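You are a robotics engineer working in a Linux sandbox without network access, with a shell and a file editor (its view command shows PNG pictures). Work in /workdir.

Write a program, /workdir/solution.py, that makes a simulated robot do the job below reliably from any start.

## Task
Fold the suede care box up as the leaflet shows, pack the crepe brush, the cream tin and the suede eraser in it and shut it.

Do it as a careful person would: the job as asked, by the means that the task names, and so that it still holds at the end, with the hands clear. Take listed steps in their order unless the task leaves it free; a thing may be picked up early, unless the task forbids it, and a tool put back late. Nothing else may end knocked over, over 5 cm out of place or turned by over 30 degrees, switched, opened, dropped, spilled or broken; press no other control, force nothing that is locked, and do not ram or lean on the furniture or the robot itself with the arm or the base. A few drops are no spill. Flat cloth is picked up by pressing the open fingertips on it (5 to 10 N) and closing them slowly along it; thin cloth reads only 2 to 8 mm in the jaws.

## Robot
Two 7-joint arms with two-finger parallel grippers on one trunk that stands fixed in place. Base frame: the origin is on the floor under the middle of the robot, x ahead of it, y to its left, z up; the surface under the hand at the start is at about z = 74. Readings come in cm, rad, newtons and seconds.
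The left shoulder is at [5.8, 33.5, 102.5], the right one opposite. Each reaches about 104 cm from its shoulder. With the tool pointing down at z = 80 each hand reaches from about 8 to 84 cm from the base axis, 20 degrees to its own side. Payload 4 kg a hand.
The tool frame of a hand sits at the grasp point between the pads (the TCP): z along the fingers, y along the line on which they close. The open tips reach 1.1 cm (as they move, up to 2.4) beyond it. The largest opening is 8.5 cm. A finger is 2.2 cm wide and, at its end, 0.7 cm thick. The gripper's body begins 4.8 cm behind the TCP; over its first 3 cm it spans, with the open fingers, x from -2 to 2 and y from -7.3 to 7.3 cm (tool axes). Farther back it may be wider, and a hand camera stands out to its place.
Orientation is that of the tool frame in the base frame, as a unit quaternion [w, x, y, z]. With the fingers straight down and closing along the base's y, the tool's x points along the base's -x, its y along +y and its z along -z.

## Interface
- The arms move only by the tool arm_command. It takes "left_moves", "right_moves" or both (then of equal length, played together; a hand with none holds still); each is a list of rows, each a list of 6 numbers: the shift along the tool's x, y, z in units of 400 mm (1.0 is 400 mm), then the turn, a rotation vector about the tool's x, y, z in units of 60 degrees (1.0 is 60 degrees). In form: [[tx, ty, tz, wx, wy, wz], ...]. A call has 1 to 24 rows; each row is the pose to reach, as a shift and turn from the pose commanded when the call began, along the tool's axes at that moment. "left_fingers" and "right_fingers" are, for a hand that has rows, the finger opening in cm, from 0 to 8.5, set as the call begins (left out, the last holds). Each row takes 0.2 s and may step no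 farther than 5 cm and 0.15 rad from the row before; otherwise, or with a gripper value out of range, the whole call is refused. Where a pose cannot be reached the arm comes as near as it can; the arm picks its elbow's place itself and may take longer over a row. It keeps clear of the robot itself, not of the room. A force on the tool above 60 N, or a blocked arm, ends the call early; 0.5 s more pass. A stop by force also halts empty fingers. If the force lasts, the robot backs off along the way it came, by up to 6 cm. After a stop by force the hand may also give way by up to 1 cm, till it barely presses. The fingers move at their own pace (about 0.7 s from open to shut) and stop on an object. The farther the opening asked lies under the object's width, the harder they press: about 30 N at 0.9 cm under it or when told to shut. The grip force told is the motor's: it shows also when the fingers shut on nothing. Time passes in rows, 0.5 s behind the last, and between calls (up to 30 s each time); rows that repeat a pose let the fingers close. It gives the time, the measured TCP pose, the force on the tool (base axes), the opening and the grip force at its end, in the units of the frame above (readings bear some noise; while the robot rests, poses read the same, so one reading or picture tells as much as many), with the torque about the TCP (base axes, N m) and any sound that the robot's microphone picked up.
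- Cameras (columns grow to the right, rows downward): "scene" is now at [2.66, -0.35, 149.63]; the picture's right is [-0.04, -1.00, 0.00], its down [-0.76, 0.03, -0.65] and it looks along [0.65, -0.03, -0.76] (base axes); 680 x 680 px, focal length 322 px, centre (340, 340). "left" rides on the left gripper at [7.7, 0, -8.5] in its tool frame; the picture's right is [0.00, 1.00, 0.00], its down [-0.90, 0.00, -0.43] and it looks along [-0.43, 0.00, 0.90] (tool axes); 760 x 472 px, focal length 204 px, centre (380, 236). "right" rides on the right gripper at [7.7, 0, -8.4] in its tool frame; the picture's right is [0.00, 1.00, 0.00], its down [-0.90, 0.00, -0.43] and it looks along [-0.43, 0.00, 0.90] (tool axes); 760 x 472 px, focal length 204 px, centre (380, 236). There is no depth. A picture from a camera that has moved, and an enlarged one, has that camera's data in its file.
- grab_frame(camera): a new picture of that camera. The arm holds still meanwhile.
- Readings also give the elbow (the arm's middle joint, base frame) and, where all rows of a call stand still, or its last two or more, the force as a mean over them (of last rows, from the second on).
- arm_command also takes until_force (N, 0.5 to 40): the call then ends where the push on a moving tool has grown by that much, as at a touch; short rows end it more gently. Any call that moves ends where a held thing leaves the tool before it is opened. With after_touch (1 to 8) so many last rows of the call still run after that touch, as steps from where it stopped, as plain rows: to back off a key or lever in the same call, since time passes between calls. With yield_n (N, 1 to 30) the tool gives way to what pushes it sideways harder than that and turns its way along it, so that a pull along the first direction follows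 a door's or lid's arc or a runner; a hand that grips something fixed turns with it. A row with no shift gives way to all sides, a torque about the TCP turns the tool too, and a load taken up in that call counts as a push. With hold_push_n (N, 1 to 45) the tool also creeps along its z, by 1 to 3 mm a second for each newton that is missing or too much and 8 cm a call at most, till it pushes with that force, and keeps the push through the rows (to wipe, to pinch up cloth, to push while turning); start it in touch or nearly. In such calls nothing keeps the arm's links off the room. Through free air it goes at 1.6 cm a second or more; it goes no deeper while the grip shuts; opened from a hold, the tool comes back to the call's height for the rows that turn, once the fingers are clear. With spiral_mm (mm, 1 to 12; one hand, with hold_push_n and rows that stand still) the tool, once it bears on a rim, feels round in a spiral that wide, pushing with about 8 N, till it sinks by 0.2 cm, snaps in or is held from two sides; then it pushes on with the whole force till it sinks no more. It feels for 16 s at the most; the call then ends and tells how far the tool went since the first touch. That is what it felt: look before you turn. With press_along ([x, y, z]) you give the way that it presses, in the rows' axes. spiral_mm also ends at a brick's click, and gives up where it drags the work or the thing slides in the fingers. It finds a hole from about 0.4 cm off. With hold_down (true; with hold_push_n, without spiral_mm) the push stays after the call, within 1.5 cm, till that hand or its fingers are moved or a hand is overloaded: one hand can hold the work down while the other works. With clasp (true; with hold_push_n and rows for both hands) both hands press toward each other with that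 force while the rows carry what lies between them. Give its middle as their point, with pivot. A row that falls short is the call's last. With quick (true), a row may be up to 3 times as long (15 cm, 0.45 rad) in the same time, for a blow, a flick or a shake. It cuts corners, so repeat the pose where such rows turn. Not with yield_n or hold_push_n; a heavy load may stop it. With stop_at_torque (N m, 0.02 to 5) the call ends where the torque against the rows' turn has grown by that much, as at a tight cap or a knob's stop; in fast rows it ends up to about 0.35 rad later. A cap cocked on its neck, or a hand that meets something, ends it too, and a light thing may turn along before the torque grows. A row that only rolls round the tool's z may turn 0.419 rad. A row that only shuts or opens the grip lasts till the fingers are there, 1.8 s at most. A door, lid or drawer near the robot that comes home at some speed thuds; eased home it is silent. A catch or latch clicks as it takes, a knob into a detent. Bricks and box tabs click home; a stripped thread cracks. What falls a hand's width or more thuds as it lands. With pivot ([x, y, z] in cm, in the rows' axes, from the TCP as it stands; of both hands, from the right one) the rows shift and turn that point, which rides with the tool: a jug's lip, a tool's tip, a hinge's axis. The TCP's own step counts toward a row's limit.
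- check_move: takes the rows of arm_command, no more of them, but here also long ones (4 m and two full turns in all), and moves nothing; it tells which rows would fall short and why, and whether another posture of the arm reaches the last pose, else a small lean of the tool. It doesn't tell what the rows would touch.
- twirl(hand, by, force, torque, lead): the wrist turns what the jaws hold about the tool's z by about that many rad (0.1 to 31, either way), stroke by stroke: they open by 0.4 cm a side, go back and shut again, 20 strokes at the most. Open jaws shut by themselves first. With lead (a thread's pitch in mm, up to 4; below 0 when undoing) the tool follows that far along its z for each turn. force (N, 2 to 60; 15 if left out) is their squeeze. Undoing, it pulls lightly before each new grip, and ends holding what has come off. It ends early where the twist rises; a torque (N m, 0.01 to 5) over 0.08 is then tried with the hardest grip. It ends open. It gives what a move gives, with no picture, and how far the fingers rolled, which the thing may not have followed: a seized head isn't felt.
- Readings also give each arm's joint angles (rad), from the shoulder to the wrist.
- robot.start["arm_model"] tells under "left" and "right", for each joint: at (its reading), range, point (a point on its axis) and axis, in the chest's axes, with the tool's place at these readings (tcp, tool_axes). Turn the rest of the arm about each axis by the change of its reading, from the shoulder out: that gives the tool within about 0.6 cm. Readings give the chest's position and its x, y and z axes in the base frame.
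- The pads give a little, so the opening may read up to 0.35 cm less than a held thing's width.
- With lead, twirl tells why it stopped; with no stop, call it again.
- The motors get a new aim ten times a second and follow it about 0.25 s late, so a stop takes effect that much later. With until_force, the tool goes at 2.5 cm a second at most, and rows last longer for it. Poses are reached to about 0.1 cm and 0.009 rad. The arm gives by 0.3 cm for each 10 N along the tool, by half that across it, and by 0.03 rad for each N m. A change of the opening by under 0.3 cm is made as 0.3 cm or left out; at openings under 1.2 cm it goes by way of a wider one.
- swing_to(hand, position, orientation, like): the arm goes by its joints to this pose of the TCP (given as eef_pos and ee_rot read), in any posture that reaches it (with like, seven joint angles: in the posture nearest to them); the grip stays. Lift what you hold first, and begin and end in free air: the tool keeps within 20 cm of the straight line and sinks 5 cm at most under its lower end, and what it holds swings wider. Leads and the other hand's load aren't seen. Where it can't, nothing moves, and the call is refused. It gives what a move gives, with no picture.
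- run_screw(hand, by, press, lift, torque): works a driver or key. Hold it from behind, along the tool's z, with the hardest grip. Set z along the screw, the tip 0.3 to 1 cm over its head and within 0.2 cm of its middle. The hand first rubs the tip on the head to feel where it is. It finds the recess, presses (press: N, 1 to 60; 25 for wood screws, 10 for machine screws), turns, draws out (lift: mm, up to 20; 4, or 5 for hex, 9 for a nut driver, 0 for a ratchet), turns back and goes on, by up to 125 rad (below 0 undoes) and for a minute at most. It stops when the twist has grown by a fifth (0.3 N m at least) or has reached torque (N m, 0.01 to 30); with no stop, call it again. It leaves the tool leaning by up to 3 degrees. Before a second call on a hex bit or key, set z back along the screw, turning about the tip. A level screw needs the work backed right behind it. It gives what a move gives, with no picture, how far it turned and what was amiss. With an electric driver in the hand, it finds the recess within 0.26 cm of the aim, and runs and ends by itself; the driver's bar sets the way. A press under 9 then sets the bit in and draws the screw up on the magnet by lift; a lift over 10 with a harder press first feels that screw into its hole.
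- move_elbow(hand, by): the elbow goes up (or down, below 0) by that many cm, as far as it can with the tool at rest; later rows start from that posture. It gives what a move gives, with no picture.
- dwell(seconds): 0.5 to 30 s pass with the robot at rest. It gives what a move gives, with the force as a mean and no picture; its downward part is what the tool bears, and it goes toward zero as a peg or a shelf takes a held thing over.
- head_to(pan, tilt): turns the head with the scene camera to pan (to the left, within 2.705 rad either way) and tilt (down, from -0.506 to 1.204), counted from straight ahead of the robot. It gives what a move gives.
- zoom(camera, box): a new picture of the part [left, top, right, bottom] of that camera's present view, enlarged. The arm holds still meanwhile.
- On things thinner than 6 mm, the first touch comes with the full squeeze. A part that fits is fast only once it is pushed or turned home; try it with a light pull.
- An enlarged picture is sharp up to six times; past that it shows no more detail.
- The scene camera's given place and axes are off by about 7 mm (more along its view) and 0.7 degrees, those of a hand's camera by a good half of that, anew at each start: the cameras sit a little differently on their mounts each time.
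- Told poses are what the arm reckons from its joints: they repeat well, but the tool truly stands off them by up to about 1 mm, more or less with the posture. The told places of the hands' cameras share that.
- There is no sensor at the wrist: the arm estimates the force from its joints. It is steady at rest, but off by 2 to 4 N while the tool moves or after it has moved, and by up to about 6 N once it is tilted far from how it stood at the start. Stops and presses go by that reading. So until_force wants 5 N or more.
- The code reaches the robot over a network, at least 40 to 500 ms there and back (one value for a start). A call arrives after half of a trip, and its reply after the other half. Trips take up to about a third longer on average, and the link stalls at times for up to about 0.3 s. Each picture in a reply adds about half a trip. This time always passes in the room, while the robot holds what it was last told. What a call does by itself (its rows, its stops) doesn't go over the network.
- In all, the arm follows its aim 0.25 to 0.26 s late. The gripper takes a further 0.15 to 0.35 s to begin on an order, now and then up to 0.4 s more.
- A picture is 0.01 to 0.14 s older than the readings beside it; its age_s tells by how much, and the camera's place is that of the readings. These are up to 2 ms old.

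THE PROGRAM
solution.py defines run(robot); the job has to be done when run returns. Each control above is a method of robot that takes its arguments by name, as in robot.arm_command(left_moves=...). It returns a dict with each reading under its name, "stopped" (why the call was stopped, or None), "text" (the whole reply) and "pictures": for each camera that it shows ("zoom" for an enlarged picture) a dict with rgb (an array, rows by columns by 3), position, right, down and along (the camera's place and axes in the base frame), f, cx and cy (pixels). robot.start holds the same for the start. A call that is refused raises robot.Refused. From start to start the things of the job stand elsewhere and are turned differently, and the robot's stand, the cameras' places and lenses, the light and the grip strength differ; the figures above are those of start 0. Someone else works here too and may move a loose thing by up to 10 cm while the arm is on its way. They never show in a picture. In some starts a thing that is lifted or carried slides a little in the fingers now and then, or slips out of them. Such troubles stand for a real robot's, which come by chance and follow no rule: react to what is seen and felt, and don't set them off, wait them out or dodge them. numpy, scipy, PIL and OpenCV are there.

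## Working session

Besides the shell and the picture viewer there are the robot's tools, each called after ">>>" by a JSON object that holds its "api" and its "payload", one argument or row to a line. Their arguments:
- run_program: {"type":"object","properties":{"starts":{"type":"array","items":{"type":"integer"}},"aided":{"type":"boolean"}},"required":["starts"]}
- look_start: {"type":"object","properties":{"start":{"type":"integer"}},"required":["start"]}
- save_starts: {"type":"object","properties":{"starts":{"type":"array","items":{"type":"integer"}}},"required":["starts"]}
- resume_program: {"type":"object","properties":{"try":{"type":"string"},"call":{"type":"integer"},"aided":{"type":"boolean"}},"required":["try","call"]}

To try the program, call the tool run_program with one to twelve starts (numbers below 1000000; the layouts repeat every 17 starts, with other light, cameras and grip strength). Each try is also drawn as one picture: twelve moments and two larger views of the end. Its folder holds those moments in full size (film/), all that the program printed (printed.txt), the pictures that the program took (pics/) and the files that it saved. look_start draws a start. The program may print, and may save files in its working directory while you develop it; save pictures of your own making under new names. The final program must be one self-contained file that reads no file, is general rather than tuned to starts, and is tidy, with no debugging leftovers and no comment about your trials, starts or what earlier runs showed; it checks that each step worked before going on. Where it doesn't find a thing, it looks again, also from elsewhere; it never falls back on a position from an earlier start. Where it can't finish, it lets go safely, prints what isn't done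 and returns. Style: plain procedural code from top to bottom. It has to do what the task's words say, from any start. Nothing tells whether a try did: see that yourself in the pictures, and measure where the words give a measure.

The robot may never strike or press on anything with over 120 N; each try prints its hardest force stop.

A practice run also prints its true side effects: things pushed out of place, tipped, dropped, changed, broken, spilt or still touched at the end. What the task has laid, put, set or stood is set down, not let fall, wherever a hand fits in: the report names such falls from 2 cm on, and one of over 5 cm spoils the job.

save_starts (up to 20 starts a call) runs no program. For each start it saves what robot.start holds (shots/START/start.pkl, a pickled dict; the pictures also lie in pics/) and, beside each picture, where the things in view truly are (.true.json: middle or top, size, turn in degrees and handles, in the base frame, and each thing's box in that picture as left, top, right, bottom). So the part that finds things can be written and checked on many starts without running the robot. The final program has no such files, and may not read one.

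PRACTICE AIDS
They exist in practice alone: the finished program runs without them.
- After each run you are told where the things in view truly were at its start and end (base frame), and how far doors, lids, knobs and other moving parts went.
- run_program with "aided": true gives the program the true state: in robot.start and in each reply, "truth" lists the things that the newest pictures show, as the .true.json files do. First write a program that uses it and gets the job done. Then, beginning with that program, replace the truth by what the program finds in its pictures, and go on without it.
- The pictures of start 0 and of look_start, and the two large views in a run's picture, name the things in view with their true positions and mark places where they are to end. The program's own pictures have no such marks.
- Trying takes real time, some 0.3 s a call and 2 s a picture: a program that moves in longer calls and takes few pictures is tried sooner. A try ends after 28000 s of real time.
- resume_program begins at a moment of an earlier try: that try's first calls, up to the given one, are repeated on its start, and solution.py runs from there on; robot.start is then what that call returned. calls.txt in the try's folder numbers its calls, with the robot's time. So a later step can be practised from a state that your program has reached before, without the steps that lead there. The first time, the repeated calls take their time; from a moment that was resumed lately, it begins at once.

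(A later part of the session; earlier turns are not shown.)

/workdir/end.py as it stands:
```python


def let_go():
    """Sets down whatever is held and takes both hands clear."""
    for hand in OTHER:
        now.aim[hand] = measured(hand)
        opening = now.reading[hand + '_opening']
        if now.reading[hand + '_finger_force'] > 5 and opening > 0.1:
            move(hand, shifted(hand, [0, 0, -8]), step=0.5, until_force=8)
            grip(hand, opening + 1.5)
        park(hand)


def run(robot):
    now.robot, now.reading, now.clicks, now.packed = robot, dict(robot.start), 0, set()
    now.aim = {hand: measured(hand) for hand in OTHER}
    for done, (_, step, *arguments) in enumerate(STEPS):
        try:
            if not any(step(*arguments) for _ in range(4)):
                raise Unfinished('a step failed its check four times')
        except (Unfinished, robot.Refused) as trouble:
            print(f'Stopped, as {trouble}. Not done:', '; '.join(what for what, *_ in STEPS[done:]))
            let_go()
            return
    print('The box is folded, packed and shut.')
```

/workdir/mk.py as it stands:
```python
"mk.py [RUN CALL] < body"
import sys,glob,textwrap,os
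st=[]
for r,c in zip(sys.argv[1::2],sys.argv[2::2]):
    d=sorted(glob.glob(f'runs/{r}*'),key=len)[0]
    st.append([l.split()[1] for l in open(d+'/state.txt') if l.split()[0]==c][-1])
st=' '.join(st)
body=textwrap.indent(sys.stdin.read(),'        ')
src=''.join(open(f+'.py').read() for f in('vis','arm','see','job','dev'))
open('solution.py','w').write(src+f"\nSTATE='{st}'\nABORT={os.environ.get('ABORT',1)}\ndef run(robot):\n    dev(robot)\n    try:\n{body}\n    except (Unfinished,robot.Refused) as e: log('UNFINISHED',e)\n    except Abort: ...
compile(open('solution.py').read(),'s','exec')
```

```bash
cd /workdir && wc -l vis.py arm.py see.py job.py dev.py end.py final.py mk.py && cat arm.py
```

```text
  232 vis.py
  180 arm.py
  149 see.py
  444 job.py
   56 dev.py
   25 end.py
   11 final.py
   11 mk.py
 1108 total


# ---------------------------------------------------------------- moving the hands

TIP = 2.4            # from the TCP to the ends of the shut fingers
OTHER = {'left': 'right', 'right': 'left'}
OUTWARD = {'left': 90, 'right': -90}
ELBOW_OUT = [0.0, 0.5, -0.6, 1.5, 0.2, 1.2, -1.5]

now = SimpleNamespace()


class Unfinished(Exception):
    pass


def call(control, **arguments):
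    reply = getattr(now.robot, control)(**arguments)
    now.reading.update(reply)
    now.clicks += sum(line.count('click') for line in reply['text'].split('\n') if line.startswith('heard'))
    return reply


def measured(hand):
    w, x, y, z = now.reading[hand + '_ee_rot']
    return np.array(now.reading[hand + '_eef_pos'], float), Rotation.from_quat([x, y, z, w]).as_matrix()


def force(hand):
    return np.array(now.reading[hand + '_contact_force'], float)


def heading(degrees):
    return turn((0, 0, 1), degrees)[:, 0]


def bearing(vector):
    return np.degrees(np.arctan2(vector[1], vector[0]))


def leaning(R, lean, toward):
    return turn(heading(toward + 90), lean) @ R


def tool(camera_side, lean=0, toward=0):
    """Fingers down with the camera to that side, the hand then leant toward a heading."""
    return leaning(turn((0, 0, 1), camera_side) @ np.diag([1.0, -1.0, -1.0]), lean, toward)


def spot(u, v, z):
    """A point given across the box, along it and over the table."""
    return np.array([now.pose[0], now.pose[1], TABLE]) + turn((0, 0, 1), now.pose[2]) @ [u, v, z]


def in_box_axes(points):
    return (points - spot(0, 0, 0)) @ turn((0, 0, 1), now.pose[2])


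def tip_at(point, R, part=(0, 0, TIP)):
    """The pose that brings this part of the fingers to the point."""
    return point - R @ np.array(part, float), R


def shifted(hand, by):
    return now.aim[hand][0] + by, now.aim[hand][1]


def rows_for(hand, poses):
    p0, R0 = now.aim[hand]
    return [[*(R0.T @ (p - p0) / 40), *(Rotation.from_matrix(R0.T @ R).as_rotvec() * 3 / np.pi)] for p, R in poses]


def move_both(ways, step=3.0, fingers=None, **options):
    """Takes each hand through its poses, in step with the other. False if the robot ended it early."""
    dense = {hand: [now.aim[hand]] for hand in ways}
    for goals in zip(*ways.values()):
        legs = [(d, *d[-1], p - d[-1][0], Rotation.from_matrix(R @ d[-1][1].T).as_rotvec())
                for d, (p, R) in zip(dense.values(), goals)]
        count = 1 + int(max(max(np.linalg.norm(leg[3]) / step, np.linalg.norm(leg[4]) / 0.14) for leg in legs))
        for d, p, R, shift, twist in legs:
            d += [(p + shift * k, turn(twist, np.degrees(k)) @ R) for k in np.arange(1, count + 1) / count]
    for first in range(1, max(map(len, dense.values())), 24):
        arguments = {hand + '_moves': rows_for(hand, d[first:first + 24]) for hand, d in dense.items()}
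        if fingers is not None and first == 1:
            arguments.update({hand + '_fingers': float(min(fingers, 8.5)) for hand in ways})
        reply = call('arm_command', **arguments, **options)
        if reply['stopped'] or 'out of reach' in reply['text']:
            for hand in OTHER if 'now the measured' in reply['text'] else ways:
                now.aim[hand] = measured(hand)
            return False
        for hand, d in dense.items():
            now.aim[hand] = d[first:first + 24][-1]
    return True


def move(hand, *poses, **options):
    return move_both({hand: poses}, **options)


def grip(hand, opening):
    move(hand, now.aim[hand], fingers=opening)
    return now.reading[hand + '_opening']


def at_height(pose, z):
    """The same pose with the fingertips at least z over the table."""
    return np.r_[pose[0][:2], max(pose[0][2], TABLE + z + TIP)], pose[1]


def hop(hand, pose, over=8.0, fingers=0.0):
    """Up, across and gently down to a pose; on a long turn the hand's camera goes round by the far side.

    An arm whose posture does not let it get there tries once more from its parking place.
    """
    for _ in range(2):
        start, end = at_height(now.aim[hand], over), at_height(pose, over)
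        sides = [bearing(R[:, 0]) for _, R in (start, end)]
        across = [((start[0] + end[0]) / 2, tool(np.mean(sides)))] * int(np.ptp(sides) > 150) + [end, end]
        if abs(now.reading[hand + '_opening'] - fingers) > 0.3:
            arrived = move(hand, start) and move(hand, *across, fingers=fingers)
        else:
            arrived = move(hand, start, start, *across)
        if arrived and pose[0][2] < end[0][2]:
            arrived = move(hand, pose, step=1, until_force=15)
        if 'out of reach' not in now.reading['text']:
            break
        park(hand)
    return arrived


def park(hand):
    """Takes the arm out to its side, out of the head's view."""
    place, R = np.array([34, 0, TABLE + 26]) + 52 * heading(OUTWARD[hand]), tool(OUTWARD[hand])
    if np.linalg.norm(now.aim[hand][0] - place) < 1:
        return
    move(hand, at_height(now.aim[hand], 18))
    x, y, z, w = Rotation.from_matrix(R).as_quat().tolist()
    try:
        call('swing_to', hand=hand, position=place.tolist(), orientation=[w, x, y, z], like=ELBOW_OUT)
        now.aim[hand] = measured(hand)
    except now.robot.Refused:
        log('swing refused')  # DEV
        move(hand, (place, R))


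def slanted(hand, lean=30):
    """The hand leant to its own side, where it leaves room for the other and for the view."""
    return tool(OUTWARD[hand], lean, OUTWARD[hand])


def stand_by(hand, over=8.0):
    """Takes the hand beside the box; a wrist that has flipped over on the way is put right by parking."""
    point = np.array([now.edge + 6, now.pose[1], TABLE + max(over, 12)]) + 20 * heading(OUTWARD[hand])
    hop(hand, tip_at(point, slanted(hand)), over)
    if now.reading[hand + '_joint angles'][5] < 0:
        park(hand)


def press(hand, pose, push):
    """Presses down with the fingertips about where this pose has them, without pushing sideways."""
    if not hop(hand, (pose[0] + [0, 0, 1.2], pose[1])):
        return False
    free = force(hand)
    move(hand, shifted(hand, [0, 0, -1.2 - push / 20]), step=0.5)
    for _ in range(4):
        felt = force(hand) - free
        if abs(felt[2] - push) < 3 and np.hypot(*felt[:2]) < 3:
            break
        move(hand, shifted(hand, [*(0.05 * felt[:2]), np.clip(0.06 * (felt[2] - push), -0.8, 0.8)]), step=0.5)
    return True


def hold(hand, u, v, push):
    return press(hand, tip_at(spot(u, v, 2 * HALF), slanted(hand), (1.1, 0, TIP)), push)


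def let_up(hand):
    p, R = measured(hand)[0], now.aim[hand][1]
    if not move(hand, (p + [0, 0, 0.1], R), (p + [0, 0, 1], R), step=0.5):
        move(hand, (p + [0, 0, 1], R))
```

```bash
cd /workdir && cat job.py
```

```text
# ---------------------------------------------------------------- folding

TURNING_ROOM = 49.5  # with its floor's middle this far out, the blank turns clear of the robot's stand
KEPT = 0.57          # the share of a fold that stays when the card springs back
SPLAYED = -18        # how the ears stand once their side has been folded


def choose_place():
    """Picks a stretch of the table's edge where the blank can be turned without sweeping the things away."""
    if not any(survey(pan) for pan in (-0.15, 0.1, -0.4)):
        raise Unfinished('the flat box is not to be seen')
    for hand in OTHER:
        park(hand)
    picture, camera = table_view()
    now.lane = np.interp(now.edge, [38, 43], [-24, -14])
    for name, size in THINGS.items():
        pose = thing_in(name, picture, camera, (now.edge + 25, 3), 42)
        if pose is not None and pose[0] - size[0] / 2 < now.edge + 38:
            sweep = np.sqrt(max(22 ** 2 - (pose[0] - now.edge - 10) ** 2, 15 ** 2))
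            now.lane = np.clip(pose[1] - sweep - size[0] / 2, -26, now.lane)
    log('lane', now.lane)  # DEV
    return True


def steady(hand, u, v, push=20.0):
    """Holds the box down at this point, and makes sure that it lies where it is thought to."""
    for _ in range(3):
        arrived = hold(hand, u, v, push)
        if look() and arrived:
            return
        let_up(hand)
    raise Unfinished('the box does not keep still')


def hands_off(holder):
    stand_by(OTHER[holder], 12)
    let_up(holder)
    stand_by(holder)


def drag(inset):
    """Slides the flat blank under the right fingertips till its floor's middle is this far from the table's edge."""
    for _ in range(5):
        way = np.array([now.edge + inset, now.lane, TABLE]) - spot(0, 0, 0)
        if abs(way[0]) < 0.8 and abs(way[1]) < 1.5:
            return
        if hold('right', 0, -3, 10):
            move('right', shifted('right', way * (1 + 1.1 / np.linalg.norm(way))), step=1)
            now.pose = now.pose + way
        let_up('right')
        stand_by('right')
        look()
    raise Unfinished('the blank does not slide')


def slide(inset, yaw, aside=0.0):
    """Takes the box by its left side and slides it till its floor's middle is this far from the table's edge."""
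    def grasp():
        R = tool(now.pose[2] + 90, 0.6 * (90 - now.folds['left side']), now.pose[2] + 180)
        return tip_at(spot(-8.7, -2, 1.8), leaning(R, 12, now.pose[2] - 90))
    goal = np.array([now.edge + inset, now.lane + aside, yaw])
    for _ in range(6):
        if (np.abs(now.pose - goal) < [0.8, 1.5, 3]).all():
            return
        if hop('right', grasp(), fingers=3.5) and look():
            grip('right', 0)
            way, poses = [], np.linspace(now.pose, goal, 13)[1:]
            poses[:-1, 0] = np.maximum(poses[:-1, 0], TURNING_ROOM)
            for now.pose in poses:
                way.append(grasp())
            move('right', *way, step=1.2)
            grip('right', 3.5)
        stand_by('right')
        look()
    raise Unfinished('the box does not slide')


def lift_panel(hand, name, reach, along, most, beyond=()):
    """Gets under a panel where it overhangs the table, folds it up and lets the crease set.

    The fingers' narrow face does it, working from the first place along the crease to the second.
    """
    _, crease, way, _ = PANELS[name]
    outward = now.pose[2] + bearing(way)
    if heading(outward)[0] < -0.75:
        upright, part = tool(outward + 180, 15, outward - 90), (1.1, 0, TIP)
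    else:
        upright, part = tool(outward, -5 if 'side' in name else 7, 180), (-1.1, 0, TIP)

    def pose(angle, extra=0.0):
        lean, lap = np.interp(angle, [40, 140], [30, 15]), np.interp(angle, [10, 60], [2.6, 1.6])
        a, b = np.radians([angle, max(angle, 90 - lean)])
        out = (reach + extra) * np.cos(a) + HALF * np.sin(a) - lap * np.cos(b)
        up = reach * np.sin(a) + HALF * (1 - np.cos(a)) - lap * np.sin(b)
        u, v = crease + out * np.array(way) + np.interp(angle, [30, 90], along) * np.abs(way[::-1])
        return tip_at(spot(u, v, up), leaning(upright, lean, outward), part)
    arc = [*map(pose, np.linspace(-5, most, 18)), *beyond]
    if hop(hand, at_height(pose(-4, 3), 0.5)) and move(hand, pose(-4, 3), step=0.8) and move(hand, *arc, step=0.9):
        note('folded', OTHER)  # DEV
        call('dwell', seconds=20)
        move(hand, *arc[:6:-1], step=1.5)
    hands_off(OTHER[hand])


def fold_up(hand, name, reach, along, most=151):
    lift_panel(hand, name, reach, along, most)
    look({name: KEPT * most}, {name: 0})
    return measure(name)


def fold_side(hand, along, held_at, most):
    """Folds a side over till it springs back to square; one that leans out would hold its ears too high."""
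    for more in (0, 1, 5):
        steady(OTHER[hand], *held_at)
        angle = fold_up(hand, hand + ' side', 5.12, along, most + more)
        if not 60 < angle < 86:
            break
    look({name: SPLAYED for name, (side, *_) in PANELS.items() if 'ear' in name and now.folds.get(side, 0) > 60})
    return angle > 83


def first_side():
    look()
    drag(13.77 * np.cos(np.radians(now.pose[2])) + 2 * np.sin(np.radians(now.pose[2])) - 3.8)
    return fold_side('left', (2, 4), (1, -2), 161)


def second_side():
    slide(np.interp(now.edge, [38, 48], [10.2, 8.2]), -120)
    return fold_side('right', (-7, -4), (-1, -3), 158)


def turn_ear(hand, which, most, least):
    """Pushes the front or the back ear on this hand's side in past square. True if it then rests beyond least.

    The push begins low down, so that the ear bends and its side does not lean over with it.
    """
    name, s, end = f'{hand} {which} ear', 1 if hand == 'right' else -1, 1 if which == 'front' else -1
    slide(max(54.5 - now.edge, 8.4), -120 if hand == 'right' else -72)
    steady(OTHER[hand], -2.5 * s, 0, 15)
    outward = now.pose[2] + 90 - 90 * s
    R = tool(outward, 25, outward)
    finger = np.array([(x, y * w, z) for x in (-1.1, 1.1) for y in (-1, 1) for w, z in ((0.5, 0), (1.4, -1.8))]) @ R.T

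    def pose(angle):
        sin, cos = np.sin(np.radians(angle)), np.cos(np.radians(angle))
        reach, height = np.interp(angle, [35, 95], [4.9, 4.3]), np.interp(angle, [35, 95], [1.2, 3.4])
        point = spot(s * (9.0 - reach * sin), end * (7.32 + reach * cos), height)
        normal = spot(s * cos, end * sin, 0) - spot(0, 0, 0)
        return tip_at(point + normal * (HALF - (finger @ normal).min()), R)
    behind = min(now.folds[name], SPLAYED) - 35
    if hop(hand, pose(behind)):
        move(hand, *map(pose, np.linspace(behind, most, 19)), step=1.5)
        note('ear', OTHER)  # DEV
        call('dwell', seconds=10)
        move(hand, *map(pose, np.linspace(most, 60, 5)), step=1.5)
    hands_off(OTHER[hand])
    sides = {side: now.folds[side] for side in ('left side', 'right side')}
    look({**sides, name: KEPT * most}, {**sides, name: SPLAYED})
    return measure(name) > least


SPRUNG = [dict(zip(('front', 'top', 'inner'), angles)) for angles in ((52, 42, 12), (52, 42, 62), (45, 5, 0), (0, 0, 0))]
ROLLED = {'front': 90, 'top': 82, 'inner': 98, 'left side': 89, 'right side': 89,
          'left front ear': 90, 'right front ear': 90}


def square_sides():
    """Holds the box with its front over the table's edge and pushes both sides upright, which lowers their ears."""
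    slide(9, 30)
    steady('right', 3, -3.5, 24)
    R = tool(now.pose[2], 25, now.pose[2] + 90)
    for s in (1, -1):
        clear, pushed = (tip_at(spot(s * u, 3.5, 3.6), R, (-1.1 * s, 0, TIP)) for u in (11.6, 8.35))
        if hop('left', clear, 11):
            move('left', *[pushed] * 8, clear, step=0.6)
    note('squared')  # DEV


def raise_front():
    """Folds the front wall up and its inner wall flat over the ears."""
    square_sides()
    R = tool(now.pose[2] + 90, 20, now.pose[2] + 90)
    over = (5.6, 8.8), (4.2, 7.5), (3.6, 6), (3.6, 5.3)
    lift_panel('left', 'front', 10.6, (-4.5, -2), 90, [tip_at(spot(-2, v, z), R, (-1.1, 0, TIP)) for v, z in over])
    look(*SPRUNG)
    return now.folds['front'] > 28


def roll_front():
    """One finger rolls the inner wall over and down while the other stands the front wall up.

    A pinch then brings the tabs over their slots, and a press on the wall's top clicks them home.
    """
    def pose(v, z, lean, opening):
        pad_tip = 0, opening / 2, TIP - 1.3 * (opening / 8.5) ** 2.5
        return tip_at(spot(-1, v, z), tool(now.pose[2], lean, now.pose[2] + 90), pad_tip)
    square_sides()
    holding = now.aim['right']
    if not hop('left', pose(20, 3.5, 30, 4.4), 12, fingers=4.4):
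        return False
    for v, z, lean, opening in (
            (14, 5.5, 40, 4.4), (7, 7.6, 45, 6.5), (5.5, 7.5, 45, 5.8), (4.4, 7, 45, 5),
            (3.9, 6, 30, 4.4), (3.6, 4.8, 18, 4.4), (3.5, 3.5, 12, 4.4), (3.4, 1.4, 0, 4.4),
            (4.5, 0.8, 0, 3.4), (5.5, 1, 0, 2.5), (6.4, 1.3, 0, 1.8), (6.9, 1.6, 0, 1.4)):
        if not move('left', pose(v, z, lean, opening), fingers=opening, step=0.5):
            move_both({'left': [pose(v, z, lean, opening)], 'right': [holding]}, step=0.3)
        note('roll', 'left')  # DEV
    flat = 0
    for _ in range(6):
        thickness = grip('left', 0)
        note('pinched', 'left')  # DEV
        wall = in_box_axes(measured('left')[0])[1]
        grip('left', thickness + 1.2)
        flat += thickness < 1.2
        if flat == 2:
            break
    note('open')  # DEV
    for push in (20, 30, 42):
        if flat and not now.clicks:
            press('left', tip_at(spot(0, wall - 0.4, 5.4), tool(now.pose[2])), push)
            note('seat', 'left')  # DEV
            let_up('left')
    hands_off('right')
    look(ROLLED, *SPRUNG)
    return now.clicks and now.folds['front'] > 80


def fold_flap():
    """The flap is left springy: its push on the front wall is what keeps the lid shut."""
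    slide(27.5, -90)
    steady('right', 3.5, -18)
    return fold_up('left', 'flap', 4.26, (-3, -3), 121) > 58


def fold_wing(hand):
    slide(20.5, -90)
    steady(OTHER[hand], 2 if hand == 'left' else -2, -18.6)
    return fold_up(hand, hand + ' wing', 4.35, (-23.2, -21)) > 80


def on_lid(back, lid, lap=2.4, u=0.0):
    """The pose with the right fingers outside the lid, this far from its free end, for these angles of the creases."""
    lean = np.interp(back + lid, [90, 140], [35, 0])
    a, b, c = np.radians([back, back + lid, max(back + lid, 90 - lean)])
    v = -7.67 - 5.08 * np.cos(a) - 14.4 * np.cos(b) - HALF * np.sin(b) + lap * np.cos(c)
    z = HALF + 5.08 * np.sin(a) + 14.4 * np.sin(b) - HALF * np.cos(b) - lap * np.sin(c)
    return tip_at(spot(u, v, z), tool(now.pose[2] - 90, lean, now.pose[2] - 90), (-1.1, 0, TIP))


def backed_off(pose):
    return pose[0] + 4 * heading(now.pose[2] - 90), pose[1]


def raise_back():
    """Lifts the lid by the corner that overhangs the table till the back wall stands."""
    slide(13.5, -25, 3)
    steady('left', 0, 0, 15)
    if hop('right', backed_off(on_lid(-2, 0, u=-6))):
        move('right', *[on_lid(angle, 0, u=np.interp(angle, [10, 35], [-6, 0])) for angle in np.linspace(-2, 97, 14)],
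             step=1.5)
        note('back', 'right')  # DEV
        call('dwell', seconds=30)
        move('right', *[on_lid(angle, 0) for angle in (80, 60, 40)], backed_off(on_lid(38, 0)), step=2)
    park('right')
    let_up('left')
    stand_by('left')
    look(*AJAR)
    return now.folds['back'] > 30


# ---------------------------------------------------------------- packing

# Where each thing goes, across and along the box, and how the hand is turned there.
SLOTS = {'crepe brush': (0.5, -4.1, 0), 'cream tin': (3.2, 2.2, 28), 'suede eraser': (-3.7, 1.3, 0)}
LEFT_SHOULDER = np.array([5.8, 33.5, 102.5])
WRIST_REACH = 69.0


def grasp_at(point, side):
    """The left hand, leant along a thing that lies at this point."""
    return tip_at(point + [0, 0, 1.5], tool(side, 28, side + 180), (0, 0, 1.5))


def nudge(name, point, way):
    """Slides a thing under the left fingertips."""
    toward = bearing(LEFT_SHOULDER - point)
    lean = np.interp(np.linalg.norm((LEFT_SHOULDER - point)[:2]), [70, 90], [10, 42])
    top = point + [0, 0, THINGS[name][2]] - 0.6 * way / np.linalg.norm(way)
    if press('left', tip_at(top, tool(toward + 180, lean, toward), (-1.1, 0, TIP)), 7):
        move('left', shifted('left', way), step=1)
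    note('nudged', 'left')  # DEV
    let_up('left')


def has_moved(name, pose, leeway):
    """Whether the left hand's camera shows the thing away from this pose."""
    near = by_left_hand(name, pose, 16)
    if near is None:
        return False
    turned = abs((near[2] - pose[2] + 90) % 180 - 90) > 14 * leeway and THINGS[name][0] != THINGS[name][1]
    return turned or np.linalg.norm(near[:2] - pose[:2]) > leeway


def pick_up(name, pose, leeway):
    """Grips a thing across its width; one that is out of reach or too near a wall is first slid to a better place."""
    length, width, _ = THINGS[name]
    point = np.r_[pose[:2], TABLE]
    inside = (np.abs(in_box_axes(point)[:2]) < [8.6, 7.6]).all()
    point[2] += 2 * HALF * inside
    away = bearing(point - LEFT_SHOULDER)
    side = away if length == width else away + (pose[2] - away + 105) % 180 - 105
    place, R = grasp_at(point, side)
    short = np.linalg.norm(place - 31 * R[:, 2] - LEFT_SHOULDER) - WRIST_REACH
    fingers = in_box_axes(point + np.outer([-1, 1], R[:, 1]) * (width / 2 + 1.8))
    if short > 0 and not inside:
        nudge(name, point, -(short + 4) * heading(away))
        return False
    if (np.abs((np.abs(fingers[:, :2]) - [8.65, 7.4]).max(1)) < 1.5).any():
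        outward = heading(bearing(point - spot(0, 0, 0)))
        nudge(name, point, outward * (-3 if inside else 7))
        return False

    if not hop('left', at_height((place, R), 7.5), fingers=8.5) or has_moved(name, pose, leeway):
        return False
    grip('left', min(width + (1.6 if inside else 2.8), 8.5))
    move('left', (place, R), step=1, until_force=12)
    if measured('left')[0][2] > place[2] + 0.6 or has_moved(name, pose, leeway):
        return False
    held = grip('left', 0)
    note('held', 'left')  # DEV
    if not 1.2 < held < width + 0.8:
        grip('left', min(held + 1.5, 8.5))
        return False
    return True


def lower(place, R):
    """Lowers the held thing till it touches. False if that is well above its place."""
    move('left', (place - [0, 0, 0.25], R), step=0.5, until_force=10)
    note('down', 'left')  # DEV
    return measured('left')[0][2] < place[2] + 1.5


def carry(*poses):
    """Takes the held thing through these poses, gripping it anew if it slides. False if it is lost."""
    for pose in poses:
        if not move('left', pose, step=2) and not (grip('left', 0) > 1.2 and move('left', pose, step=1)):
            break
    return now.reading['left_opening'] > 1.2


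def set_down(name):
    """Carries the held thing low over the table and the wall into its slot, or back if it won't go in there."""
    u, v, twist = SLOTS[name]
    (start, R0), (place, R) = now.aim['left'], grasp_at(spot(u, v, 2 * HALF), now.pose[2] + twist)
    before_box = place + (start - place) * min(20 / np.linalg.norm(start - place), 1)
    low, high = np.array([[0, 0, 3.8], [0, 0, 6.4]])
    if not carry((start + low, R0), (before_box + low, R0), (before_box + high, R0), (place + high, R)):
        return False
    in_slot = lower(place, R)
    if not in_slot and carry((place + high, R), (start + high, R0)):
        lower(start, R0)
    held = now.reading['left_opening']
    grip('left', held + 0.9)
    return in_slot and held > 1.2


def lies_inside(name, pose):
    u, v, _ = in_box_axes(thing_corners(name, pose)).T
    return np.abs(u).max() < 8.0 and -7.0 < v.min() and v.max() < 6.2


def pack(name):
    for leeway in (1.4, 1.8, 2.2, 2.6):
        pose = find_thing(name)
        if (name in now.packed or leeway > 2.5) and lies_inside(name, pose):
            now.packed.add(name)
            return True
        now.packed.discard(name)
        if pick_up(name, pose, leeway) and set_down(name):
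            now.packed.add(name)
    return False


# ---------------------------------------------------------------- shutting

AJAR = [{'back': 43, 'lid': 0}, {'back': 45, 'lid': 45}, {'back': 0, 'lid': 0}, {'back': 0, 'lid': 30}]


def before_front(v, z):
    R = leaning(tool(now.pose[2] + 90, 25, now.pose[2] + 90), 15, now.pose[2] + 180)
    return tip_at(spot(0, v, z), R, (-1.1, 0, TIP))


def shut_lid():
    """The right hand brings the lid down; the left backs the box, then tucks the flap in."""
    back, lid = now.folds['back'] - 5, now.folds['lid']
    ready = hop('left', before_front(8.0, 2.5)) and hop('right', backed_off(on_lid(back, lid)), 24)
    if not (look() and ready):
        return False
    lid = max(lid, 5)
    move('right', *[on_lid(angle, lid) for angle in np.linspace(back - 4, 90, 7)], step=1.5)
    move('right', *[on_lid(90, angle, np.interp(angle, [5, 70], [2.4, 6.4])) for angle in np.linspace(lid, 70, 9)], step=1)
    note('lid', OTHER)  # DEV
    move('left', before_front(10.6, 3), before_front(10.6, 7.8), before_front(10.6, 7.8), before_front(6.3, 7.8), step=0.7)
    note('pushed', OTHER)  # DEV
    move_both({'left': [before_front(6.5, 6.5)], 'right': [on_lid(90, 80, 6.4)]}, step=0.4)
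    note('tucked', OTHER)  # DEV
    move('left', before_front(9.5, 7), before_front(9.5, 2.5), before_front(8.0, 2.5), step=1)
    move('right', on_lid(90, 85, 6), on_lid(90, 92, 6), step=0.3, until_force=12)
    note('down', OTHER)  # DEV
    if measured('right')[0][2] < TABLE + 5.9 + TIP:
        move('left', before_front(9.5, 3), before_front(9.5, 8), before_front(4.5, 7.5), step=1.5)
        move('left', before_front(4.5, 5), step=0.4)
        call('dwell', seconds=30)
        note('pressed', OTHER)  # DEV
    let_up('right')
    let_up('left')
    for hand in OTHER:
        park(hand)
    look({'back': 88, 'lid': 93}, {'back': 80, 'lid': 70}, *AJAR)
    return now.folds['back'] + now.folds['lid'] > 176


STEPS = [
    ('find the box', choose_place),
    ('fold the first side up', first_side),
    ('fold the second side up', second_side),
    *[(f'turn the {hand} {which} ear in', turn_ear, hand, which, most, 65)
      for hand in ('right', 'left') for which, most in (('back', 140), ('front', 148))],
    ('fold the front wall up', raise_front),
    ('roll the inner wall over and seat its tabs', roll_front),
    *[(f'set the {hand} back ear square', turn_ear, hand, 'back', 154, 82) for hand in ('left', 'right')],
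    ('fold the lid flap up', fold_flap),
    ('fold the left wing up', fold_wing, 'left'),
    ('fold the right wing up', fold_wing, 'right'),
    ('fold the back wall up', raise_back),
    *[('pack the ' + name, pack, name) for name in THINGS],
    ('get all three things to lie inside', lambda: all(map(pack, THINGS))),
    ('shut the lid', shut_lid),
]
```

```bash
cd /workdir && cat vis.py see.py
```

```text
from types import SimpleNamespace

import cv2
import numpy as np
from scipy.optimize import least_squares
from scipy.spatial.transform import Rotation

TABLE = 74.0
HALF = 0.14          # half the card's thickness

# Length, width and height.
THINGS = {'crepe brush': (10.0, 3.4, 2.6), 'cream tin': (5.2, 5.2, 2.2), 'suede eraser': (5.8, 2.7, 1.9)}


def both_ways(half):
    """An outline from its one half, mirrored across the box's long axis."""
    return half + [(-u, v) for u, v in half[::-1]]


# Each panel: the panel it hangs on, a point of that crease, the way it points
# from there and its outline, all as the blank lies flat.
PANELS = {
    'floor': (None, None, None, both_ways([(8.65, -7.67), (8.65, 7.67)])),
    'front': ('floor', (0, 7.67), (0, 1), both_ways([(8.8, 7.67), (8.8, 12.76)])),
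    'top': ('front', (0, 12.76), (0, 1), both_ways([(8.4, 12.76), (8.4, 13.44)])),
    'inner': ('top', (0, 13.44), (0, 1), both_ways([(8.4, 13.44), (8.1, 18.3), (6.3, 18.45)])),
    'back': ('floor', (0, -7.67), (0, -1), both_ways([(8.65, -7.67), (8.65, -12.75)])),
    'lid': ('back', (0, -12.75), (0, -1), both_ways([(8.2, -12.75), (8.2, -27.07)])),
    'flap': ('lid', (0, -27.07), (0, -1), both_ways([(7.8, -27.07), (6.6, -31.33)])),
}
for side, s in (('left', -1), ('right', 1)):
    PANELS[side + ' side'] = ('floor', (8.65 * s, 0), (s, 0), [
        (u * s, v) for u in (8.65, 13.77) for v in (-7.32, 7.32)])
    PANELS[side + ' front ear'] = (side + ' side', (0, 7.32), (0, 1), [
        (u * s, v) for u, v in ((8.98, 7.32), (13.6, 7.32), (13.6, 11.3), (12.6, 13.3), (8.98, 13.3))])
    PANELS[side + ' back ear'] = (side + ' side', (0, -7.32), (0, -1), [
        (u * s, -v) for u, v in ((8.98, 7.32), (13.6, 7.32), (13.6, 11.1), (12.6, 13.1), (8.98, 13.1))])
    PANELS[side + ' wing'] = ('lid', (8.2 * s, 0), (s, 0), [
        (u * s, -v) for u, v in ((8.2, 13.35), (9.0, 13.5), (10.0, 14.15), (10.9, 15.15), (11.7, 16.25),
                                 (12.55, 17.95), (12.55, 24.7), (8.2, 26.4))])

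# Between which corners of its outline a kind of panel shows the card's flutes.
CUT_EDGE = {'side': [2, 3], 'ear': [1, 2], 'wing': [5, 6], 'flap': [2, 3]}
DBG = []  # DEV


def turn(axis, degrees):
    return cv2.Rodrigues(np.radians(degrees) * np.array(axis, float))[0]


def panel_corners(pose, folds):
    """The corners of each panel in the base frame, for a pose (x, y, yaw) and the creases' angles."""
    frames, corners = {}, {}
    for name, (parent, crease, way, outline) in PANELS.items():
        if parent is None:
            R, t = turn((0, 0, 1), pose[2]), np.array([pose[0], pose[1], TABLE + HALF])
        else:
            R0, t0 = frames[parent]
            R = R0 @ turn((way[1], -way[0], 0), folds.get(name, 0.0))
            t = t0 + (R0 - R) @ [*crease, 0]
        frames[name] = R, t
        corners[name] = np.array([(u, v, z) for u, v in outline for z in (-HALF, HALF)]) @ R.T + t
    return corners


def camera_of(picture, error=np.zeros(6)):
    """A picture's camera (place, axes, focal length, centre), corrected by the error of its mount."""
    axes = np.array([picture['right'], picture['down'], picture['along']], float).T
    return (np.array(picture['position'], float) + axes @ error[:3], axes @ turn(error[3:], 1),
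            float(picture['f']), np.array([picture['cx'], picture['cy']], float) - 0.5)


def project(camera, points):
    place, axes, f, centre = camera
    d = (np.asarray(points, float) - place) @ axes
    return centre + f * d[..., :2] / np.maximum(d[..., 2:], 1.0)


def on_level(camera, pixels, z):
    """Where the rays through these pixels meet the level z."""
    place, axes, f, centre = camera
    rays = np.insert((np.asarray(pixels, float) - centre) / f, 2, 1.0, axis=-1) @ axes.T
    return place + rays * ((z - place[2]) / rays[..., 2:])


def hues(picture):
    """Red and blue against green, as logarithms: light and shade leave these nearly alone."""
    log = np.log(cv2.GaussianBlur(np.asarray(picture['rgb'], np.float32), (0, 0), 0.8) + 4)
    return np.dstack([log[..., 0] - log[..., 1], log[..., 2] - log[..., 1]])


def hue_at(picture, camera, points):
    """The usual hue at those of the points that the picture shows."""
    hue = hues(picture)
    x, y = project(camera, points).round().astype(int).reshape(-1, 2).T
    shown = (x >= 0) & (y >= 0) & (x < hue.shape[1]) & (y < hue.shape[0])
    return hue[y[shown], x[shown]]


def grid(x0, x1, y0, y1, step, z=TABLE):
    x, y = np.meshgrid(np.arange(x0, x1, step), np.arange(y0, y1, step))
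    return np.dstack([x, y, np.full_like(x, z)])


def learn_hues(picture, camera, points):
    """The hues of the purple table and of the card, from a stretch that shows both."""
    hue = hue_at(picture, camera, points)
    blue = hue[:, 1]
    table = np.median(hue[blue > np.percentile(blue, 90) - 0.15], axis=0)
    brown = hue[(blue < table[1] - 0.45) & (np.abs(hue[:, 0] - table[0]) < 0.2)]
    return table, np.median(brown, axis=0) if len(brown) else table + [0.05, -0.7]


def spread(mask, pixels):
    size = 2 * max(int(round(pixels)), 1) + 1
    return cv2.dilate(mask.astype(np.uint8), cv2.getStructuringElement(cv2.MORPH_ELLIPSE, (size, size))) > 0


def table_and_card(picture, known):
    """The pixels that show the table and those that show card."""
    hue = hues(picture)
    table, card = known
    gap = table[1] - card[1]
    is_table = (hue[..., 1] > table[1] - 0.25 * gap) & (np.abs(hue[..., 0] - table[0]) < 0.12)
    is_card = (hue[..., 1] < card[1] + 0.25 * gap) & (np.abs(hue[..., 0] - card[0]) < 0.1)
    return [cv2.medianBlur(m.astype(np.uint8), 5) > 0 for m in (is_table, is_card)]


def card_rim(picture, camera, known, pose, most=500):
    """Pixels on the line where card ends and the table shows."""
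    is_table, is_card = table_and_card(picture, known)
    per_cm = camera[2] / np.linalg.norm(camera[0] - [pose[0], pose[1], TABLE])
    is_table = spread(~spread(~is_table, 0.25 * per_cm), 0.25 * per_cm)
    rim = spread(is_table, 1) & spread(~is_table, 1) & spread(is_card, 0.3 * per_cm + 3)
    y, x = np.nonzero(rim)
    return np.column_stack([x, y])[::len(x) // most + 1].astype(float), per_cm


def outside(camera, corners, pixels):
    """How many pixels each of these lies outside the picture of the panels (below 0: inside)."""
    best = np.full(len(pixels), 1e3)
    for points in corners.values():
        hull = cv2.convexHull(project(camera, points).astype(np.float32), returnPoints=False)[:, 0]
        a = project(camera, points[hull])
        along = np.roll(a, -1, axis=0) - a
        normal = np.column_stack([along[:, 1], -along[:, 0]]) / (np.hypot(*along.T)[:, None] + 1e-9)
        best = np.minimum(best, (pixels @ normal.T - (a * normal).sum(1)).max(1))
    return best


def from_above(image, camera, points):
    x, y = np.moveaxis(project(camera, points).astype(np.float32), -1, 0)
    return cv2.remap(np.asarray(image, np.float32), np.ascontiguousarray(x), np.ascontiguousarray(y), cv2.INTER_LINEAR)


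def filled(outlines, shape):
    mask = np.zeros(shape, np.uint8)
    for points in outlines:
        cv2.fillConvexPoly(mask, cv2.convexHull((16 * points).astype(np.int32)), 1, shift=4)
    return mask > 0


def search(votes, camera, plane, model, yaws, margin):
    """The pose on the plane where the model's outline has the votes for it inside and those against it around."""
    middle, step = plane.mean((0, 1)), plane[0, 1, 0] - plane[0, 0, 0]
    votes = from_above(votes, camera, plane)
    best = -np.inf, None
    for yaw in yaws:
        outlines = [(on_level(camera, project(camera, points), middle[2]) - middle)[:, :2] / step
                    for points in model((*middle[:2], yaw))]
        half = int(np.abs(np.vstack(outlines)).max() + margin / step) + 2
        inside = filled([points + half for points in outlines], [2 * half + 1] * 2)
        around = spread(inside, margin / step) & ~inside
        score = cv2.filter2D(votes, -1, inside / inside.sum() - around / around.sum(), borderType=cv2.BORDER_CONSTANT)
        if score.max() > best[0]:
            best = score.max(), np.r_[plane.reshape(-1, 3)[score.argmax(), :2], yaw]
    return best


def search_box(picture, camera, known, plane, folds, yaws):
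    is_table, is_card = table_and_card(picture, known)
    top = filled([np.argwhere(~spread(~is_table, 5))[:, ::-1]], is_table.shape)
    return search(1.0 * (is_card & top) - is_table, camera, plane,
                  lambda pose: panel_corners(pose, folds).values(), yaws, 2.0)


def thing_corners(name, pose):
    length, width, height = THINGS[name]
    if length == width:
        outline = [(np.cos(a), np.sin(a)) for a in np.arange(0, 6.28, 0.3)]
    else:
        outline = [(-1, -1), (-1, 1), (1, 1), (1, -1)]
    points = np.array([(u * length / 2, v * width / 2, z) for u, v in outline for z in (0.3, height - 0.1)])
    return points @ turn((0, 0, 1), pose[2]).T + [pose[0], pose[1], TABLE]


def thing_votes(name, picture, table, box):
    """Each pixel's say: most for the thing's own colours, against for the table and for the box's card."""
    red, blue = np.moveaxis(hues(picture) - table, -1, 0)
    is_table = (blue > -0.14) & (np.abs(red) < 0.12)
    light = np.log(cv2.GaussianBlur(np.asarray(picture['rgb'], np.float32)[..., 1], (0, 0), 0.8) + 4)
    light -= np.percentile(light[is_table], 70)
    own = {'crepe brush': (red > 0.07) & (red < 0.28) & (light < -0.35),
           'cream tin': red < -0.15,
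           'suede eraser': (red > 0.28) | ((light > 0.15) & (red > -0.06))}[name]
    is_card = box & (blue < -0.45) & (red > -0.06) & (red < 0.25)
    return np.where(is_table | is_card, -1.0, 0.5 + 0.7 * own)


def settle(misses, start, priors):
    """Least squares that cares less and less for outliers; priors are each unknown's expected change."""
    x = start = np.array(start, float)
    for width in (1.0, 0.3, 0.1):
        def residuals(x):
            m = misses(x) / width
            return np.r_[np.sign(m) * np.sqrt(np.log1p(m * m)), (x - start) / priors]
        x = least_squares(residuals, x, max_nfev=15).x
    return x


def cut_angle(picture, camera, pose, folds, name):
    """A crease's angle, told by the dark flutes in its panel's cut edge; 0 if no such edge stands up."""
    per_cm = camera[2] / np.linalg.norm(camera[0] - [pose[0], pose[1], TABLE])
    light = np.log(np.asarray(picture['rgb'], np.float32)[..., 1] + 4)
    flutes = cv2.morphologyEx(light, cv2.MORPH_BLACKHAT, np.ones([2 * round(0.2 * per_cm) + 1] * 2))
    flutes = cv2.GaussianBlur(np.minimum(flutes, 0.8), (0, 0), 0.12 * per_cm)
    angles, scores = np.arange(20, 116), []
    for angle in angles:
        ends = panel_corners(pose, {**folds, name: angle})[name].reshape(-1, 2, 3).mean(1)[CUT_EDGE[name.split()[-1]]]
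        scores.append(np.sqrt(from_above(flutes, camera, np.linspace(*ends, 30)[None])).mean() ** 2)
    DBG.append((max(scores), np.median(flutes)))  # DEV
    return float(angles[np.argmax(scores)]) if max(scores) > np.median(flutes) + 0.12 else 0.0


# ---------------------------------------------------------------- looking

def scene_view(points):
    """An enlarged picture from the head that takes in these points, and its camera."""
    pixels = project(camera_of(now.wide, now.scene_error), points)
    middle, half = (pixels.max(0) + pixels.min(0)) / 2, np.ptp(pixels, axis=0).max() / 2 + 10
    size = now.wide['rgb'].shape[0]
    box = np.clip(np.r_[middle - half, middle + half], 0, size - 1).astype(int).tolist()
    picture = call('zoom', camera='scene', box=box)['pictures']['zoom']
    return picture, camera_of(picture, now.scene_error)


def box_view():
    return scene_view(np.vstack(list(panel_corners(now.pose, now.folds).values())))


def survey(pan):
    """Finds the blank, and with it how the cameras really sit, and the table's edge."""
    for hand in OTHER:
        park(hand)
    call('head_to', pan=pan, tilt=0.93)
    now.wide = call('grab_frame', camera='scene')['pictures']['scene']
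    now.scene_error, now.folds, now.share = np.zeros(6), {}, 1.0
    now.hues = learn_hues(now.wide, camera_of(now.wide), grid(50, 82, -55, 15, 0.5))
    match, now.pose = search_box(now.wide, camera_of(now.wide), now.hues, grid(15, 115, -75, 45, 1.0), {},
                                 range(-180, 180, 3))
    if match < 1.1:
        return False
    close, camera = box_view()

    middle, views = spot(0, -6, 17), []
    for side, lean, toward in ((-90, 18, 125), (0, 25, 180), (90, 18, -125)):
        move('right', (middle + 7 * heading(toward), tool(side, lean, toward)), step=4.5)
        views.append(call('grab_frame', camera='right')['pictures']['right'])
    known = learn_hues(views[1], camera_of(views[1]), grid(-15, 18, -30, 30, 0.5) + [*middle[:2], 0])
    rims = [card_rim(view, camera_of(view), known, now.pose) for view in views]

    def hand_misses(x):
        corners = panel_corners(x[:3], {})
        return np.concatenate([outside(camera_of(view, x[3:9]), corners, rim) / per_cm - x[9]
                               for view, (rim, per_cm) in zip(views, rims)])
    by_hand = settle(hand_misses, np.r_[now.pose, np.zeros(7)], [9] * 3 + [0.4] * 6 + [0.1])
    now.pose = by_hand[:3]

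    rim, per_cm = card_rim(close, camera, now.hues, now.pose)
    corners = panel_corners(now.pose, {})

    def head_misses(x):
        return outside(camera_of(close, x[:6]), corners, rim) / per_cm - x[6]
    by_head = settle(head_misses, np.zeros(7), [0.4] * 6 + [0.1])
    now.scene_error = by_head[:6]

    plane = grid(20, 70, -45, 15, 0.2, TABLE - 3)
    shown = from_above(table_and_card(now.wide, now.hues)[0], camera_of(now.wide, now.scene_error), plane) > 0.5
    now.edge = float(np.median(plane[0, (~spread(~shown, 3)).argmax(1), 0])) - 0.9
    note(f'survey {match:.2f} {agreement(hand_misses(by_hand)):.2f} {agreement(head_misses(by_head)):.2f} E{now.edge:.1f} {now.pose}')  # DEV
    return agreement(hand_misses(by_hand)) > 0.5 and agreement(head_misses(by_head)) > 0.7 and max(abs(by_head)) < 2.5


def agreement(misses):
    """The share of the card's rim near the model that lies on the model's outline."""
    return (np.abs(misses) < 0.3).sum() / max((misses < 6).sum(), 150)


def fit_box(guess):
    picture, camera = now.view
    rim, per_cm = card_rim(picture, camera, now.hues, now.pose)
    rim = rim[on_level(camera, rim, TABLE)[:, 0] > now.edge + 0.5]

    def misses(x):
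        return outside(camera, panel_corners(x[:3], {**now.folds, **dict(zip(guess, x[3:]))}), rim) / per_cm
    x = settle(misses, [*now.pose, *guess.values()], [2, 2, 4] + [5] * len(guess))
    return agreement(misses(x)), x[:3], dict(zip(guess, x[3:]))


def look(*guesses):
    """Brings the box's pose up to date, and the creases by the guess that fits best. False if the box had moved."""
    expected = now.pose
    for attempt in range(3):
        now.view = box_view()
        share, pose, folds = max(map(fit_box, guesses or [{}]), key=lambda fit: fit[0])
        seen(share, pose, folds)  # DEV
        if share > min(0.7 - 0.1 * attempt, max(now.share - 0.12, 0.5)):
            now.pose, now.share = pose, share
            now.folds.update(folds)
            return attempt == 0 and np.linalg.norm((pose - expected) * [1, 1, 0.25]) < 1.5
        for hand in OTHER:
            let_up(hand)
            park(hand)
        plane = grid(-45, 45, -45, 45, 1.0) + [*expected[:2], 0]
        picture, camera = scene_view(plane.reshape(-1, 3))
        now.pose = max((search_box(picture, camera, now.hues, plane, {**now.folds, **guess}, range(-180, 180, 3))
                        for guess in guesses or [{}]), key=lambda found: found[0])[1]
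    raise Unfinished('the box is not to be seen')


def measure(*names):
    """Reads these creases' angles off the last look, and gives the last."""
    for name in names:
        now.folds[name] = cut_angle(*now.view, now.pose, now.folds, name)
        log(f'      {name} {now.folds[name]:.0f} ({DBG[-1][0]:.2f}/{DBG[-1][1]:.3f})')  # DEV
    return now.folds[names[-1]]


def thing_in(name, picture, camera, middle, span):
    """The pose of a thing that lies within span of a place, or None if the picture shows none."""
    def around(place, span, step):
        return grid(-span, span + step, -span, span + step, step, TABLE + THINGS[name][2] / 2) + [*place[:2], 0]

    def model(pose):
        return [thing_corners(name, pose)]
    table, _ = learn_hues(picture, camera, around(middle, max(span, 20), 0.5))
    box = filled([project(camera, points) for points in panel_corners(now.pose, now.folds).values()],
                 picture['rgb'].shape[:2])
    votes = thing_votes(name, picture, table, box)
    _, pose = search(votes, camera, around(middle, span, 0.3), model, range(0, 180, 15), 0.9)
    score, pose = search(votes, camera, around(pose, 9, 0.1), model, pose[2] + np.arange(-12, 13, 3), 0.7)
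    DBG.append((score, pose, votes)); thing_note(name, score, pose)  # DEV
    by_box = np.linalg.norm(pose[:2] - now.pose[:2]) < 14
    return pose if score > (1.1 if by_box else 1.4) else None


def table_view():
    return scene_view(grid(now.edge, now.edge + 52, now.pose[1] - 15, 46, 1.0).reshape(-1, 3))


def by_left_hand(name, middle, span):
    picture = call('grab_frame', camera='left')['pictures']['left']
    save(picture, 'hand%03d' % now.n)  # DEV
    return thing_in(name, picture, camera_of(picture), middle, span)


def find_thing(name):
    """Looks for a thing from the head, then from above with the left hand's camera."""
    park('left')
    look()
    picture, camera = table_view()
    save(picture, 'table%03d' % now.n)  # DEV
    pose = thing_in(name, picture, camera, (now.edge + 25, 3), 42)
    for u, v in ((0, 0), (12, 8), (0, 25), (15, 35)):
        if pose is not None:
            break
        hop('left', tip_at(spot(u, v, 24), tool(-40, 28, 140)), 24, fingers=8.5)
        pose = by_left_hand(name, spot(u, v, 0), 25)
    if pose is None:
        raise Unfinished(f'the {name} is not to be seen')
    return pose
```

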